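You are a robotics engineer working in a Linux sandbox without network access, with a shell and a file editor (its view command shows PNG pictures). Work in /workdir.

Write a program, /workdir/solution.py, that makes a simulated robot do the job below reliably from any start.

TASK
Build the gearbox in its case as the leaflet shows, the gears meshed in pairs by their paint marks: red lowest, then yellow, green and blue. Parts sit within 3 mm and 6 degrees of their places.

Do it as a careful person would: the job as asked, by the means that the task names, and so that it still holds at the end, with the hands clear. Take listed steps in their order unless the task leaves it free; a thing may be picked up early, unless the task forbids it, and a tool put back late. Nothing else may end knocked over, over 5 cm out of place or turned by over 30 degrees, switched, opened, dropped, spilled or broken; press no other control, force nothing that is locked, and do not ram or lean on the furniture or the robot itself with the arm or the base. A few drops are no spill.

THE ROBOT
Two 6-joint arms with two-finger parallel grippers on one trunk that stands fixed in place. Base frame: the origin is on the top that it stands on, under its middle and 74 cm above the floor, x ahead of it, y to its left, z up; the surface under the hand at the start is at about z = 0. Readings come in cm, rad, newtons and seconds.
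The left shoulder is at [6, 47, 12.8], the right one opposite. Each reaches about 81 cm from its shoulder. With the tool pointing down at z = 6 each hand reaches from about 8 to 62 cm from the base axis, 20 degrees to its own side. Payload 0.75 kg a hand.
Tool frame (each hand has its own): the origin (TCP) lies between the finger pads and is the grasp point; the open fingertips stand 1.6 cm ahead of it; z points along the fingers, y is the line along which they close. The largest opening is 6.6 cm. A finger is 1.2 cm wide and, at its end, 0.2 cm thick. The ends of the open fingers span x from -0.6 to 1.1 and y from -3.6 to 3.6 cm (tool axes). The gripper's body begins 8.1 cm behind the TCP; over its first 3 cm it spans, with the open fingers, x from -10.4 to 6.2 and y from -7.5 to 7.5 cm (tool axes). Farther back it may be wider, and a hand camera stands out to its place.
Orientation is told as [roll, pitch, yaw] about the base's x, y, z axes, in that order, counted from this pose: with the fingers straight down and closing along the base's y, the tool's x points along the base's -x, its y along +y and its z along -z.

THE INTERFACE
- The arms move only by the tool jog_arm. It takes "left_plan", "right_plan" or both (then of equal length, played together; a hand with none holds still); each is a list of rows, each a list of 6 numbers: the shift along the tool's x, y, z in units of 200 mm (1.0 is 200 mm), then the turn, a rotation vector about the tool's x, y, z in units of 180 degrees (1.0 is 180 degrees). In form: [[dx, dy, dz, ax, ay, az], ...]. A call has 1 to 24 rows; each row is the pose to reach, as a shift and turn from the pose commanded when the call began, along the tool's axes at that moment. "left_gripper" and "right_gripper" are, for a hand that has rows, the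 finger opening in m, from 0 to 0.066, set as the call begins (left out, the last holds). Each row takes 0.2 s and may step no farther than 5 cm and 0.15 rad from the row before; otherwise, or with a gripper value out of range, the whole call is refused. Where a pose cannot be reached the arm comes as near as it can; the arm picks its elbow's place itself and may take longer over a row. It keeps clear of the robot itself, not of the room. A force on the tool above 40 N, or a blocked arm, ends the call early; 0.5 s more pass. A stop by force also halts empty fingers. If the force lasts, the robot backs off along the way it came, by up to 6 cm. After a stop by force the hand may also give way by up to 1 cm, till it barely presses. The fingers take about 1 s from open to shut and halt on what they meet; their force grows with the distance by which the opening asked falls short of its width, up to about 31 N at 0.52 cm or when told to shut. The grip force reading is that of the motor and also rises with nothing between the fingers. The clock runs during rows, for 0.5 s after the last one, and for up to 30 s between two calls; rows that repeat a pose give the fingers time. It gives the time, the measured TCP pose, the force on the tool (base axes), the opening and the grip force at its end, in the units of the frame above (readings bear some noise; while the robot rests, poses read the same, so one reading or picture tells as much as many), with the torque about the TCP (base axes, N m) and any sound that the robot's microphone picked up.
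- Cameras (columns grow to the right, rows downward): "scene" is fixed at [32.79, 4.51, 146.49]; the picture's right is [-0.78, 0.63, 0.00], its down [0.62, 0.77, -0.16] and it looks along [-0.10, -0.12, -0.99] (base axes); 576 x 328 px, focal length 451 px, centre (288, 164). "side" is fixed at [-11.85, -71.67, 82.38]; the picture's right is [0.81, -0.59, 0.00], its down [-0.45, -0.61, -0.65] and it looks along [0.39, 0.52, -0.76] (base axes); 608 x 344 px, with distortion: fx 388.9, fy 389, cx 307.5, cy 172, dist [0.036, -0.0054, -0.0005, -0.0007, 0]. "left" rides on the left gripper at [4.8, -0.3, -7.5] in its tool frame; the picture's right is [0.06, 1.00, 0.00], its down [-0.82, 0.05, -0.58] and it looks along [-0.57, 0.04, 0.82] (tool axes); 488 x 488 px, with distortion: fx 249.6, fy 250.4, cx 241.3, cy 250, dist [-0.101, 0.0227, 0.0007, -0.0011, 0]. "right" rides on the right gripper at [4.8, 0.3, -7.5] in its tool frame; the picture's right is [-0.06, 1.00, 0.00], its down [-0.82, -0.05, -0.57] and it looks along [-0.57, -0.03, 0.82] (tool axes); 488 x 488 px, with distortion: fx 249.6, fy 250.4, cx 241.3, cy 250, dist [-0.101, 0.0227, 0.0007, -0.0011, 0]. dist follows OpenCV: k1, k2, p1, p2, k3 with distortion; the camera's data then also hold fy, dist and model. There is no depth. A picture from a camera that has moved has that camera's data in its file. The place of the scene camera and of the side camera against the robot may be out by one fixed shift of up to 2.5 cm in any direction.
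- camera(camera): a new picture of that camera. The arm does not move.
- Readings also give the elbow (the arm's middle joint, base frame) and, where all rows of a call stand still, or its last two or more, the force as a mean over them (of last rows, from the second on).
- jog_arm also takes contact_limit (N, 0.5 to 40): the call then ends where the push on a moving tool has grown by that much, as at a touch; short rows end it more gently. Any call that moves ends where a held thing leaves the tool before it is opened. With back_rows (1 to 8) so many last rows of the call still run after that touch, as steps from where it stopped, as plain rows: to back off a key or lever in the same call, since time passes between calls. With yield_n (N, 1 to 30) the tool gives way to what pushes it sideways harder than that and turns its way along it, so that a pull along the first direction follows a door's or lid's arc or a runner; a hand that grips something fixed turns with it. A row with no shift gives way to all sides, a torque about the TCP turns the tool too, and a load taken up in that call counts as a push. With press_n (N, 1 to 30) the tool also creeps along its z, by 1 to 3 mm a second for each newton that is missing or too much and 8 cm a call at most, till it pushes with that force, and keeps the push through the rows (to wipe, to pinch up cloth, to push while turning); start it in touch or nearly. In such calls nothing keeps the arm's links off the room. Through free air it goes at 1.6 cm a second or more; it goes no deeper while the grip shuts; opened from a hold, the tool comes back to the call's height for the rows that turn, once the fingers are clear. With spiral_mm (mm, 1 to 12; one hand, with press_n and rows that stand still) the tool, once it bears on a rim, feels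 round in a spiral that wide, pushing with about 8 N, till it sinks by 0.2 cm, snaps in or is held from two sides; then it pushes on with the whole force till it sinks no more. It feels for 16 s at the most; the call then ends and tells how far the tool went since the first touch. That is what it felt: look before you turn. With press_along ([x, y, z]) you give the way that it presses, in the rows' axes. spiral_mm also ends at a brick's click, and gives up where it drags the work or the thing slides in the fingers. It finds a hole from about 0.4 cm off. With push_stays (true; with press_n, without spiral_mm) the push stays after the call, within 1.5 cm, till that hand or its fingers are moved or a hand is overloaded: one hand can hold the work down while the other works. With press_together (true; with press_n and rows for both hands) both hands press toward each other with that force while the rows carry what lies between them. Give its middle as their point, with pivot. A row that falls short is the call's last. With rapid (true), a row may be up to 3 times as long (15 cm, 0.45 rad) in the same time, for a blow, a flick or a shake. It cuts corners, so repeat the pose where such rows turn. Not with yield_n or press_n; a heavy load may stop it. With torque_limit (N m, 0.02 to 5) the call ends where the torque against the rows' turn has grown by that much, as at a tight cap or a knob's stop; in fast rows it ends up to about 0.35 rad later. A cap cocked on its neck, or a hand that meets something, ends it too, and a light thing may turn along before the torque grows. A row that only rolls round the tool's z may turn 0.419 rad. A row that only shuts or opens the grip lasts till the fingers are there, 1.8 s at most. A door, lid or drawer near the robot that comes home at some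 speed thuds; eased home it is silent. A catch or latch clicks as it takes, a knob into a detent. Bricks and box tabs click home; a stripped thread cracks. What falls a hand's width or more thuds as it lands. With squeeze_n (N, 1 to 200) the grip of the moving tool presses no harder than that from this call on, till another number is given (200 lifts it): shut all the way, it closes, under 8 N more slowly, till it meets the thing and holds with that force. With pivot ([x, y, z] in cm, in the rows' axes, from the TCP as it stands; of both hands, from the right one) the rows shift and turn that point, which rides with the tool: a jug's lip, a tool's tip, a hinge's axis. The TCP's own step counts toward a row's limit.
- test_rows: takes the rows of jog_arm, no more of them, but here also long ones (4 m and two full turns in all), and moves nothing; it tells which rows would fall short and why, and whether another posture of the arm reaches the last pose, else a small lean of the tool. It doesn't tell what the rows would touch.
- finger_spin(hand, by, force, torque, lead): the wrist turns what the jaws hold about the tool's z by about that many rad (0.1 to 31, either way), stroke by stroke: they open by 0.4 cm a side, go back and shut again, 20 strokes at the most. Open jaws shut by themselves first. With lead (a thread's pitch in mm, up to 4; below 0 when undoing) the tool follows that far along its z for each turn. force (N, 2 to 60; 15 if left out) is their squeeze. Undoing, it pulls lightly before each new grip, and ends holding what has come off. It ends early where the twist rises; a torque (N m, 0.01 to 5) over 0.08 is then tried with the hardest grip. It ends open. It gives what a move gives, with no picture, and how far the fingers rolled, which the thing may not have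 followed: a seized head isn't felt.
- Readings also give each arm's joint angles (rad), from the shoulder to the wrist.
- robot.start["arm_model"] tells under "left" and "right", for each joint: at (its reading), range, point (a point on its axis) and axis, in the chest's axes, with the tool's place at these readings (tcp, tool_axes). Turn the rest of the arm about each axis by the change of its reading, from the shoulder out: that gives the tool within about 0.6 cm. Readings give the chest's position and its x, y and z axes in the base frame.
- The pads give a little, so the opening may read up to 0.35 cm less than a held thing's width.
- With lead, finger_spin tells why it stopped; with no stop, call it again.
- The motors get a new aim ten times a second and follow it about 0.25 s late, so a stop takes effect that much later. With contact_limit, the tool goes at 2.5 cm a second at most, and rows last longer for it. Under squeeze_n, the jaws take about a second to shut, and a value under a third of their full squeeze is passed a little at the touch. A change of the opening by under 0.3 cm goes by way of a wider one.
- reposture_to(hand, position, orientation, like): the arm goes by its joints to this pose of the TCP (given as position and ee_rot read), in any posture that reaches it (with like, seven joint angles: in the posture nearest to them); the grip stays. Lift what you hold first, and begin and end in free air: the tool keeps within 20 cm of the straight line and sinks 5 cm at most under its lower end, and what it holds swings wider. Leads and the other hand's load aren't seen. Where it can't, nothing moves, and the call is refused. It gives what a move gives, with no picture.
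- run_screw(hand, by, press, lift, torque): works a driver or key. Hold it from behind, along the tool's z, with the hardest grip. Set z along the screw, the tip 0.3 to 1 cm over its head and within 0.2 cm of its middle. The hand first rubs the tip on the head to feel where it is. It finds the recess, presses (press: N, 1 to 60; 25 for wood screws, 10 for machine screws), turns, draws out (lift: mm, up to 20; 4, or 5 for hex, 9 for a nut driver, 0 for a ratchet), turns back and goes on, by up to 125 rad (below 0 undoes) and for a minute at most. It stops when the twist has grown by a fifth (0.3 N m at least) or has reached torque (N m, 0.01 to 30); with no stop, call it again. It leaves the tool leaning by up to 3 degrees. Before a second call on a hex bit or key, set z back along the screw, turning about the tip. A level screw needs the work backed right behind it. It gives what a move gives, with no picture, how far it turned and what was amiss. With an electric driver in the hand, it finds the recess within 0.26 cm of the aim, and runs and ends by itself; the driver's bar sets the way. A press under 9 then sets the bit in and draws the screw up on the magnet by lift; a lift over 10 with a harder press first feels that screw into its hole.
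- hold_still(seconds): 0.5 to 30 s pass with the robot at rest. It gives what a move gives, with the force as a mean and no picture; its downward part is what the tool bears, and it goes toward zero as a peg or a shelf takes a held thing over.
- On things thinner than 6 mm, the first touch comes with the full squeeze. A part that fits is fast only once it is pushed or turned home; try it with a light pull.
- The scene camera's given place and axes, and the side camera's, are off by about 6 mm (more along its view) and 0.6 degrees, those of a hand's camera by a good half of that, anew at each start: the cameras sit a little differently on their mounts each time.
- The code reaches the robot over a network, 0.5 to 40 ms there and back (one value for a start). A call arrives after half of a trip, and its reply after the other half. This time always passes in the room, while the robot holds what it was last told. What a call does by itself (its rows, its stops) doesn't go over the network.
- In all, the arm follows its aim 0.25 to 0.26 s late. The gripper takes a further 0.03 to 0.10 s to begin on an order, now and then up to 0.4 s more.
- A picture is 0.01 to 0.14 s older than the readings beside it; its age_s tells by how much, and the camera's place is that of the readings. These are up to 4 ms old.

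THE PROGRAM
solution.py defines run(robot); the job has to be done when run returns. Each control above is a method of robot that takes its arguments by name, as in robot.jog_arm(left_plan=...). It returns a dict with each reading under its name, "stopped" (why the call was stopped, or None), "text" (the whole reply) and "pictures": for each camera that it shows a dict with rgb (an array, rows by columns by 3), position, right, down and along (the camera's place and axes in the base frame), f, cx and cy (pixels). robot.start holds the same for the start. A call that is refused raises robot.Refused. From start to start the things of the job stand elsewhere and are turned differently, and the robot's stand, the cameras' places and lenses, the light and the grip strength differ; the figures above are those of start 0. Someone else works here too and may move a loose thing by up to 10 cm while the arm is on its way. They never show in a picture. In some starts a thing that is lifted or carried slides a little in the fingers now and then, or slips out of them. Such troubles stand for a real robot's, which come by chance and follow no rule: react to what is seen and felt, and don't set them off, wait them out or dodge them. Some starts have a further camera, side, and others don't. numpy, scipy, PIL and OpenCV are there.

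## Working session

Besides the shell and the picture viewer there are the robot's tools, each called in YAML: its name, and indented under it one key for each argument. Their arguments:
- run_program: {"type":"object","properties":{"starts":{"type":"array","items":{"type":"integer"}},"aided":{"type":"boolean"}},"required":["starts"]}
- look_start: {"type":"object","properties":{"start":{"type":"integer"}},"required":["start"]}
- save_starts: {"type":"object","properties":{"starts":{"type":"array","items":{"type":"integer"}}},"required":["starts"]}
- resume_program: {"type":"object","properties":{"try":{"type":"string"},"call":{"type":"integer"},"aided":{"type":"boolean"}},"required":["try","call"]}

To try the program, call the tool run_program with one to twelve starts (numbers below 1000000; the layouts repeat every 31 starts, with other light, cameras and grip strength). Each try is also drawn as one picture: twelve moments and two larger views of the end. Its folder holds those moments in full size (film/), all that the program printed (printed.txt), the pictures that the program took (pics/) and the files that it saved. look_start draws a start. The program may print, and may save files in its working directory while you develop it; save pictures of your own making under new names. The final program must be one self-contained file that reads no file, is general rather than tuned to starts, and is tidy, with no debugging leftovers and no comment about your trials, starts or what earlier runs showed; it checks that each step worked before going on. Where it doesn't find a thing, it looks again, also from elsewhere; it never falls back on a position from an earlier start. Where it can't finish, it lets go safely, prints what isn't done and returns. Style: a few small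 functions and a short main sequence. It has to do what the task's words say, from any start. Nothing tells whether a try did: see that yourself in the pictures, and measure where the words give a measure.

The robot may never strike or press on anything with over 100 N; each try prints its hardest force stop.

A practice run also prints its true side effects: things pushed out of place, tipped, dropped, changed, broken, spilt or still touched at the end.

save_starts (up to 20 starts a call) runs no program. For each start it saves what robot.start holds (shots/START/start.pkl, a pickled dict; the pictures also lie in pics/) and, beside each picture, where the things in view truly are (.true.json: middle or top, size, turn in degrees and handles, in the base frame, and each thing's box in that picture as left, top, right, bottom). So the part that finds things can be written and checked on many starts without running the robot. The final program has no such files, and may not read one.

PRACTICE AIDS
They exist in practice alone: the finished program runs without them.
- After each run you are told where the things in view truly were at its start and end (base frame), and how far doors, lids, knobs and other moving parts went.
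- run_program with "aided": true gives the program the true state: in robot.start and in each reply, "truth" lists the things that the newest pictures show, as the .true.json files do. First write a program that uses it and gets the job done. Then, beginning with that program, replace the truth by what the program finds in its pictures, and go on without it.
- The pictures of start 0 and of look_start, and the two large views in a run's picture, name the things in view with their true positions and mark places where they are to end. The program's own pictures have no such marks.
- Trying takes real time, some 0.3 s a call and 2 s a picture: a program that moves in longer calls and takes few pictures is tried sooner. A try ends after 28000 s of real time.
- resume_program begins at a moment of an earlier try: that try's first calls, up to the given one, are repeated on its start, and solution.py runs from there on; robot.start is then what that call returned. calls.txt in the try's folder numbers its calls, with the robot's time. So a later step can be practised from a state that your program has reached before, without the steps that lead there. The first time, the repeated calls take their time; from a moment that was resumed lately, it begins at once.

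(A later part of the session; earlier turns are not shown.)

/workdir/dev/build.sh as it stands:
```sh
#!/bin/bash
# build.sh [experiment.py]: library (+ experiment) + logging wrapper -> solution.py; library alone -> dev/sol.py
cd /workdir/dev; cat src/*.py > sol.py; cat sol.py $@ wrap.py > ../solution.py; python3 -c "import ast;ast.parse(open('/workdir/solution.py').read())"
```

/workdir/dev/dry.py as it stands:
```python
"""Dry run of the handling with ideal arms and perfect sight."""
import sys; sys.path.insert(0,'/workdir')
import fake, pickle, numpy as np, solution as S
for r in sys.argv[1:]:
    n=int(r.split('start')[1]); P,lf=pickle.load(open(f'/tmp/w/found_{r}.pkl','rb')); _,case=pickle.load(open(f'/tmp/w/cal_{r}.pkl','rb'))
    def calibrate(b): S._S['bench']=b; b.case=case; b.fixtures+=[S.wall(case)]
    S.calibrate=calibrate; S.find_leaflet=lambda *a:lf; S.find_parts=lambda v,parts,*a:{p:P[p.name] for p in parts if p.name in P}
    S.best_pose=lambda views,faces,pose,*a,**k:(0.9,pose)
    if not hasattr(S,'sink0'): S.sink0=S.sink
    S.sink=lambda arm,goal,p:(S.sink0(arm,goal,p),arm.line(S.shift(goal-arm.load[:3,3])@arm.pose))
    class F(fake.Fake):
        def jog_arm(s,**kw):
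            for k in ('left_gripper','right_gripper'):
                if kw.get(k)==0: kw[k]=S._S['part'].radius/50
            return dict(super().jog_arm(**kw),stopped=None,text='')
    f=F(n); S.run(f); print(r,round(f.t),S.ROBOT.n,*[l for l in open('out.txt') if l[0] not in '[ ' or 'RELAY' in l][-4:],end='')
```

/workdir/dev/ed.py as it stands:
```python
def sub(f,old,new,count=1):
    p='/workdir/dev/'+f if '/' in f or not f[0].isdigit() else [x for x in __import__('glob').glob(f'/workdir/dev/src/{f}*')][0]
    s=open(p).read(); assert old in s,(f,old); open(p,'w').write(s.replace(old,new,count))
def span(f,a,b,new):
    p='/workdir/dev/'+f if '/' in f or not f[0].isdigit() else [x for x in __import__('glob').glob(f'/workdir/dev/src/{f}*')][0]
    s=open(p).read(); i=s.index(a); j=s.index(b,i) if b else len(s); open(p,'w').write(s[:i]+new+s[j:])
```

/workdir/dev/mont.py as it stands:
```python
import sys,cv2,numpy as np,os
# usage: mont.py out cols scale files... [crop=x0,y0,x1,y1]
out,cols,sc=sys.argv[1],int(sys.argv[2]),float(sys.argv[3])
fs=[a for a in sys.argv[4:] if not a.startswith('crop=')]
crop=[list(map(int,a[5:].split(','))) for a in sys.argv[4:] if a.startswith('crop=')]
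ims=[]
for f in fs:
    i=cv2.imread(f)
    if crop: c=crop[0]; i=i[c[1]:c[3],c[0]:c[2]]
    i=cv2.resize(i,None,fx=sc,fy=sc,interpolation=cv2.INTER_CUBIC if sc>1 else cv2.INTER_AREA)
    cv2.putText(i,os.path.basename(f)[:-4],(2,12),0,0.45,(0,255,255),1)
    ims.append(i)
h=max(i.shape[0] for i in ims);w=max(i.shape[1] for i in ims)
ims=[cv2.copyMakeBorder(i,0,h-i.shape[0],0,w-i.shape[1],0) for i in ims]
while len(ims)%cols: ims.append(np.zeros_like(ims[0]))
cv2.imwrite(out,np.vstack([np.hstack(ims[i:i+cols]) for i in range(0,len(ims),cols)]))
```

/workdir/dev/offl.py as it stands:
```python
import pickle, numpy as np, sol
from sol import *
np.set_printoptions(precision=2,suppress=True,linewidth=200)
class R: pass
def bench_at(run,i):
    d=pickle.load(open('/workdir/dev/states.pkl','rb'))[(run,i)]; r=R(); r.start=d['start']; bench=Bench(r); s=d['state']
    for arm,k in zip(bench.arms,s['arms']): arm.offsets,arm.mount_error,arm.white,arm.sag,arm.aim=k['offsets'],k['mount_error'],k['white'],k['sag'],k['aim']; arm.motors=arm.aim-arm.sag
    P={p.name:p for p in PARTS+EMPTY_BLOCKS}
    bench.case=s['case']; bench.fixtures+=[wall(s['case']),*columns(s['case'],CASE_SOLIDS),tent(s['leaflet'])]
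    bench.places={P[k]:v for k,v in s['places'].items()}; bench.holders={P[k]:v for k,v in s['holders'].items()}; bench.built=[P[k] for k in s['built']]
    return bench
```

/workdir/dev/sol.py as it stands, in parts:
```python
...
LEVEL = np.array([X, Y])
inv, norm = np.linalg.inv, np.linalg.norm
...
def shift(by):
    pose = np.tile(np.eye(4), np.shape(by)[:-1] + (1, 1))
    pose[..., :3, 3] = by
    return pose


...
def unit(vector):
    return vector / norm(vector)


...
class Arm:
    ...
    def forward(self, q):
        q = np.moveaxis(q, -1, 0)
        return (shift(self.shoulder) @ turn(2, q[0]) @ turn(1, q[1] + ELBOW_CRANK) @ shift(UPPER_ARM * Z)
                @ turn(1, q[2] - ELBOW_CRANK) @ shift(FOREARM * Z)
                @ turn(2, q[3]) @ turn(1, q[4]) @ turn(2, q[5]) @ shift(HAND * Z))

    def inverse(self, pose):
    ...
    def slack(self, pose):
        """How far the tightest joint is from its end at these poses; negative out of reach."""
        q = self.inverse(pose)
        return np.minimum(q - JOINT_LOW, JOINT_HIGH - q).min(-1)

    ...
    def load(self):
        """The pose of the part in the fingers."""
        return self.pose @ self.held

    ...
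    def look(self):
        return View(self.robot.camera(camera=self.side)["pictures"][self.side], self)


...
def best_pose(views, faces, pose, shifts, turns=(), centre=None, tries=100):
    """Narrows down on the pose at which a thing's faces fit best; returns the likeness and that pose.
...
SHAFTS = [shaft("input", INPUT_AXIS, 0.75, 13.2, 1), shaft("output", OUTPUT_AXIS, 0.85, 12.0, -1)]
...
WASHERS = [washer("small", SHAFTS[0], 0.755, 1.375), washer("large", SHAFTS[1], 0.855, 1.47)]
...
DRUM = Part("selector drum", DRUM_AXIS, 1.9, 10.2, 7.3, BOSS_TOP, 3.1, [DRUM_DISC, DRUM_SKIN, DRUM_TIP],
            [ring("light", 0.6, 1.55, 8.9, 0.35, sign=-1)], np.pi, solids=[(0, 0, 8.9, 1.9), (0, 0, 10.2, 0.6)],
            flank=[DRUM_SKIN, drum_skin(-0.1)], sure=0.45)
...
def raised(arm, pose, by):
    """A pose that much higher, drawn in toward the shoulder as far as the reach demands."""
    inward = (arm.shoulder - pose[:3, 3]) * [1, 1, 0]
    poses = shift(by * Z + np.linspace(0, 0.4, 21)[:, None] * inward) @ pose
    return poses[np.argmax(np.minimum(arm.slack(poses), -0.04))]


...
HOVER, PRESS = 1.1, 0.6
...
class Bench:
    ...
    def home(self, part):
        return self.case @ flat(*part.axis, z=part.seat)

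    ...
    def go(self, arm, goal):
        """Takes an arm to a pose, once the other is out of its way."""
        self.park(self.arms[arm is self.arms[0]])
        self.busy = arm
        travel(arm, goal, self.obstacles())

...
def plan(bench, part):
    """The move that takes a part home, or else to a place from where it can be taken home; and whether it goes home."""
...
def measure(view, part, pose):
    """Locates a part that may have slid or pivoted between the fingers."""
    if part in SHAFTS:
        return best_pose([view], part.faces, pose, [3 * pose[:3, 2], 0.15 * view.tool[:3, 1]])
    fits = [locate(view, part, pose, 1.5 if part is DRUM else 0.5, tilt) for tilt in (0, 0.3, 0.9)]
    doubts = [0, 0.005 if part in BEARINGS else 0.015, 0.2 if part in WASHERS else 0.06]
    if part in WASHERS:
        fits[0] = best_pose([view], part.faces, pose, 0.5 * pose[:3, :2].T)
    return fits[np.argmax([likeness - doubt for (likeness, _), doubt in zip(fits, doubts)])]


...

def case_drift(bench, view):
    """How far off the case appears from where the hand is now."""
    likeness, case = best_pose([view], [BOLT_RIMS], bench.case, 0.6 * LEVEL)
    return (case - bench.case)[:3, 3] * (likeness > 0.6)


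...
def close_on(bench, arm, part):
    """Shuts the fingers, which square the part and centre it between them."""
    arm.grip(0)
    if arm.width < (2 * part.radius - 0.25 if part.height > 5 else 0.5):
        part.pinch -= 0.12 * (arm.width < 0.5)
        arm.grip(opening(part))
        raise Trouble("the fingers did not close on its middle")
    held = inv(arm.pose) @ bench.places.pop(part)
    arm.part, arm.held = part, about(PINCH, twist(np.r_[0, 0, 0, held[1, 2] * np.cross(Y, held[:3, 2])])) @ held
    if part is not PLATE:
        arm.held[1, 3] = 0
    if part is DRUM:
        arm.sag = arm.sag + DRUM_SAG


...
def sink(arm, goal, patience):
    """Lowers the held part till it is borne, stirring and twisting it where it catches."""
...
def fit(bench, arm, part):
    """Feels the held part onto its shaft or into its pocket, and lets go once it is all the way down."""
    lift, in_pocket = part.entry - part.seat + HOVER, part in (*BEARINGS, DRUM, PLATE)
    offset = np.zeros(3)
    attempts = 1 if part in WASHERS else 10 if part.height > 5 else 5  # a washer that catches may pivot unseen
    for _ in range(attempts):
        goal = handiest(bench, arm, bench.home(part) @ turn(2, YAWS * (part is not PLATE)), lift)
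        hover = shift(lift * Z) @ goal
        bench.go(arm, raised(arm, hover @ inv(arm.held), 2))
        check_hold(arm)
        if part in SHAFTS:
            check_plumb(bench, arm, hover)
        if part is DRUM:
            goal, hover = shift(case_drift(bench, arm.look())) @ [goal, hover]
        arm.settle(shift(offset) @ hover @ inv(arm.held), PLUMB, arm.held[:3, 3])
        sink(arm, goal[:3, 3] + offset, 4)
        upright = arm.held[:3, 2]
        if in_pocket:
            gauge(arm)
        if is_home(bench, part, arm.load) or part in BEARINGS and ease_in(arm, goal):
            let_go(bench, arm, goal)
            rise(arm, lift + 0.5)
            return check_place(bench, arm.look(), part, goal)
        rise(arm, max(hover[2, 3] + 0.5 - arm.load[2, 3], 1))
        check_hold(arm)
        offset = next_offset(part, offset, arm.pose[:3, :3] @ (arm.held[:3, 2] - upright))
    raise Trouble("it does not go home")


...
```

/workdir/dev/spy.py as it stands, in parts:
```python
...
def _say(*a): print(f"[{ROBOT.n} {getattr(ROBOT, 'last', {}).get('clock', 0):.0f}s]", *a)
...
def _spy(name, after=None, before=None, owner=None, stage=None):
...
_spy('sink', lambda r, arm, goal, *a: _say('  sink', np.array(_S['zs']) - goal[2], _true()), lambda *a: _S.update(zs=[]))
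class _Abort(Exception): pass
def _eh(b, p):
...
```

```bash
cd /workdir/dev; cat > /tmp/e3.py <<'E'
import sys; sys.path.insert(0, '/workdir/dev')
from ed import *
sub('80', '''def case_drift(bench, view):''', '''def shaft_lean(bench, arm, hover):
    """Holds a washer beside its shaft, which has play in its bearing, and sees how far off the axis the top is."""
    tool, shaft = hover @ inv(arm.held), SHAFTS[WASHERS.index(arm.part)]
    bench.go(arm, raised(arm, shift(-2.7 * unit(tool[:3, 0] * [1, 1, 0])) @ tool, 2))
    likeness, pose = best_pose([arm.look()], shaft.faces, bench.home(shaft), 0.5 * LEVEL)
    return (pose - bench.home(shaft))[:3, 3] * (likeness > shaft.sure)


def case_drift(bench, view):''')
sub('80', '''        if part is DRUM:
            goal, hover = shift(''', '''        if part in WASHERS:
            offset = shaft_lean(bench, arm, hover)
        if part is DRUM:
            goal, hover = shift(''')
sub('80', "sink(arm, goal[:3, 3] + offset, 4)", "sink(arm, goal[:3, 3] + offset, 2 if part in WASHERS else 4)")
sub('spy.py', "class _Abort", "_spy('shaft_lean', lambda r, *a: _say('  top', r), stage='plumb')\nclass _Abort")
E
python3 /tmp/e3.py; ./build.sh spy.py; cd /tmp/w; ls found_* | tr '\n' ' '; for r in $(ls found_* | sed 's/found_//; s/.pkl//' | head -6); do PYTHONPATH=$PYTHONPATH:/workdir/dev python3 /workdir/dev/dry.py $r 2>&1 | tail -2; done; grep -A22 "===== small shaft" out.txt
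cd /workdir/runs/040_start248/pics; F=$(ls | grep png | sort -n | tail -24); python3 /workdir/dev/mont.py /workdir/pics/a.png 8 0.75 crop=110,100,370,360 $F
```

```text
found_007_start21.pkl found_007_start24.pkl found_007_start28.pkl found_007_start3.pkl found_013_start0.pkl found_013_start12.pkl found_013_start14.pkl found_013_start16.pkl found_013_start2.pkl found_013_start20.pkl found_013_start23.pkl found_013_start26.pkl found_013_start29.pkl found_013_start30.pkl found_013_start5.pkl found_013_start8.pkl found_014_start31.pkl found_014_start32.pkl found_014_start34.pkl found_014_start38.pkl found_014_start39.pkl found_014_start45.pkl found_014_start47.pkl found_014_start50.pkl found_014_start52.pkl found_014_start57.pkl found_014_start59.pkl found_014_start61.pkl                                                                                                          ~~~~^^^^^^^^^^^^^^^^^^^^^^^^^^^^
FileNotFoundError: [Errno 2] No such file or directory: '/tmp/w/cal_007_start21.pkl'
007_start24 898 616 The gearbox is built.
                                                                                                         ~~~~^^^^^^^^^^^^^^^^^^^^^^^^^^^^
FileNotFoundError: [Errno 2] No such file or directory: '/tmp/w/cal_007_start28.pkl'
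                                                                                                         ~~~~^^^^^^^^^^^^^^^^^^^^^^^^^^^^
FileNotFoundError: [Errno 2] No such file or directory: '/tmp/w/cal_007_start3.pkl'
013_start0 885 611 The gearbox is built.
013_start12 882 609 The gearbox is built.
[464 658s] ===== small shaft washer T[46.5, 46.9, 1.5] tilt 0 z[1.4, 1.6]
[464 658s] plan left lean -0.0 roll 0.6 cost 2.3 home
[470 668s]   settle 2 [0.06 0.1  0.03] T[46.5, 46.9, 1.5] tilt 0 z[1.4, 1.6]
[473 671s]   settle 1 [0.02 0.04 0.01] T[46.5, 46.9, 1.5] tilt 0 z[1.4, 1.6]
[477 675s]   closed 2.75 T[46.5, 46.9, 1.5] tilt 0 z[1.4, 1.6]
[483 683s]   top [0. 0. 0.]
[487 691s]   settle 3 [-0.04 -0.01 -0.01] T[46.5, 46.9, 1.5] tilt 0 z[1.4, 1.6]
[499 715s]   sink [ 3.87  3.65  3.43  3.21  2.99  2.77  2.55  2.33  1.33  0.33 -0.67] T[46.5, 46.9, 1.5] tilt 0 z[1.4, 1.6]
[503 717s] DONE ssw T[46.5, 46.9, 1.5] tilt 0 z[1.4, 1.6]
[503 717s] ===== large shaft washer T[39.2, -37.3, 1.5] tilt 0 z[1.4, 1.6]
[503 717s] plan right lean 0.4 roll 2.5 cost 2.7 home
[509 727s]   settle 1 [ 0.03 -0.18 -0.17] T[39.2, -37.3, 1.5] tilt 0 z[1.4, 1.6]
[513 732s]   closed 2.94 T[39.2, -37.3, 1.5] tilt 0 z[1.4, 1.6]
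[519 740s]   top [0. 0. 0.]
[522 745s]   settle 2 [-0.03  0.01  0.09] T[39.2, -37.3, 1.5] tilt 0 z[1.4, 1.6]
[533 767s]   sink [ 2.77  2.55  2.33  2.11  1.89  1.67  1.45  1.23  0.23 -0.77] T[39.2, -37.3, 1.5] tilt 0 z[1.4, 1.6]
[537 770s] DONE lsw T[39.2, -37.3, 1.5] tilt 0 z[1.4, 1.6]
[537 770s] ===== selector drum T[22.5, 43.4, 5.1] tilt 0 z[0.0, 10.2]
[537 770s] plan left lean 0.2 roll 2.4 cost 2.4 home
[544 781s]   settle 2 [0.07 0.04 0.1 ] T[22.5, 43.4, 5.1] tilt 0 z[0.0, 10.2]
[547 784s]   settle 1 [0.05 0.04 0.01] T[22.5, 43.4, 5.1] tilt 0 z[0.0, 10.2]
[549 785s]   closed 3.8 T[22.5, 43.4, 5.1] tilt 0 z[0.0, 10.2]
[560 803s]   settle 5 [-0.18  0.17 -0.29] T[22.5, 43.4, 5.1] tilt 0 z[0.0, 10.2]
```

View /workdir/pics/a.png

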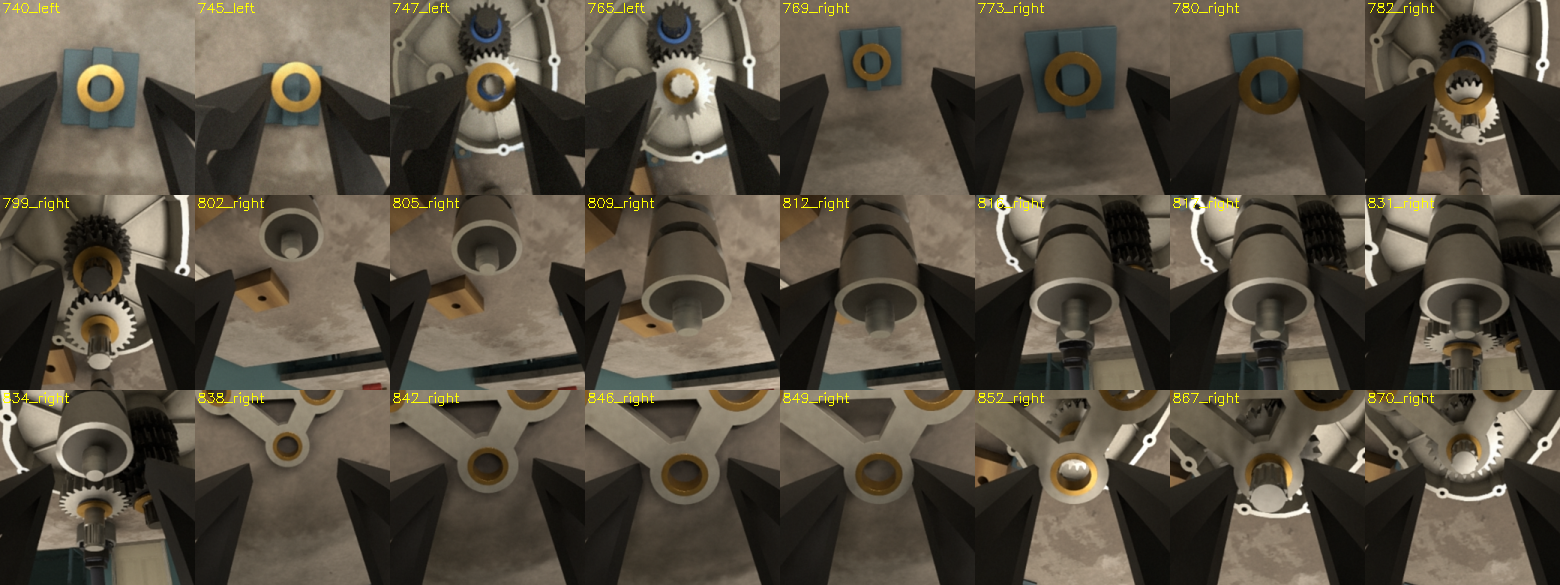

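```bash
cd /workdir/dev; cat > x55.py <<'E'
"""geometry of the look beside the shaft, for all layouts"""
from offl import *
D=pickle.load(open('states.pkl','rb')); seen=set()
for (run,i),d in sorted(D.items(),reverse=True):
    lay=int(run.split('start')[1].split('_')[0])%31
    if 'washer' not in d['part'] or (lay,d['part']) in seen: continue
    seen.add((lay,d['part'])); b=bench_at(run,i); part=[p for p in WASHERS if p.name==d['part']][0]
    if part not in b.places: continue
    m,_=plan(b,part); arm=m.arm; arm.part,arm.held,arm.width=part,inv(m.grasp),2*part.radius
    hover=shift((part.entry-part.seat+HOVER)*Z)@m.goal; tool=hover@m.grasp; p=raised(arm,shift(-2.7*unit(tool[:3,0]*[1,1,0]))@tool,2); p=arm.forward(arm.inverse(p))
    cam=(p@arm.mount)[:3,3]; w=(p@arm.held)[:3,3]; top=hover[:3,3]-HOVER*Z; hit=top+(cam-top)*(w[2]-top[2])/(cam[2]-top[2])
    print(lay,part.name[0],'%.1f %.2f |'%(norm(hit-w),arm.slack(p)),end=' ')
E
python3 x55.py
```

```text
10 l 2.7 0.44 | 10 s 2.5 0.49 | 9 l 2.9 0.27 | 9 s 2.5 0.32 | 8 l 2.5 0.44 | 8 s 2.5 0.35 | 7 l 2.3 0.47 | 7 s 2.9 0.48 | 6 l 2.3 0.47 | 6 s 2.9 0.49 | 5 l 2.3 0.46 | 5 s 2.9 0.49 | 3 l 1.9 0.35 | 3 s 2.9 0.55 | 2 l 2.5 0.33 | 2 s 3.4 0.48 | 1 l 2.3 0.45 | 1 s 2.9 0.48 | 0 l 2.9 0.44 | 0 s 2.1 0.35 | 16 l 2.5 0.37 | 16 s 2.5 0.35 | 28 l 2.9 0.52 | 28 s 1.9 0.18 | 27 l 2.9 0.52 | 27 s 1.8 0.18 | 20 l 2.5 0.36 | 20 s 2.5 0.35 | 19 s 2.7 0.57 | 17 l 2.7 0.44 | 17 s 2.9 0.33 | 14 l 2.9 0.34 | 14 s 2.1 0.23 | 13 l 2.7 0.56 | 13 s 2.7 0.56 | 30 l 2.9 0.43 | 30 s 3.2 0.11 | 25 l 2.5 0.37 | 25 s 2.5 0.34 | 19 l 2.7 0.39 | 12 l 2.3 0.45 | 12 s 3.2 0.13 | 26 l 2.5 0.36 | 26 s 2.3 0.42 | 24 l 2.5 0.36 | 24 s 2.5 0.37 | 18 l 2.9 0.49 | 18 s 2.3 0.26 | 4 l 2.9 0.21 | 4 s 2.5 0.34 | 29 l 2.9 0.31 | 29 s 2.1 0.22 | 23 l 2.5 0.36 |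 23 s 2.3 0.41 | 22 l 2.5 0.37 | 22 s 2.3 0.42 | 21 l 2.9 0.44 | 21 s 2.7 0.49 | 15 l 2.3 0.46 | 15 s 2.9 0.50 | 11 l 2.7 0.38 | 11 s 2.7 0.56 | 
```

```bash
cd /workdir/dev; sed -i 's/shift(-2.7 \* unit(tool/shift(-3.5 * unit(tool/' src/80_work.py; ./build.sh spy.py; rm -rf /tmp/src_041; cp -r src /tmp/src_041; cd /tmp/w; PYTHONPATH=$PYTHONPATH:/workdir/dev python3 /workdir/dev/dry.py 014_start59 2>&1 | tail -2
```

```text
                                     ~~~~^^^^^^^^^^^^^^^^^^^^^^^^^^^^^^^^^^^^^^
FileNotFoundError: [Errno 2] No such file or directory: '/workdir/shots/59/start.pkl'
```

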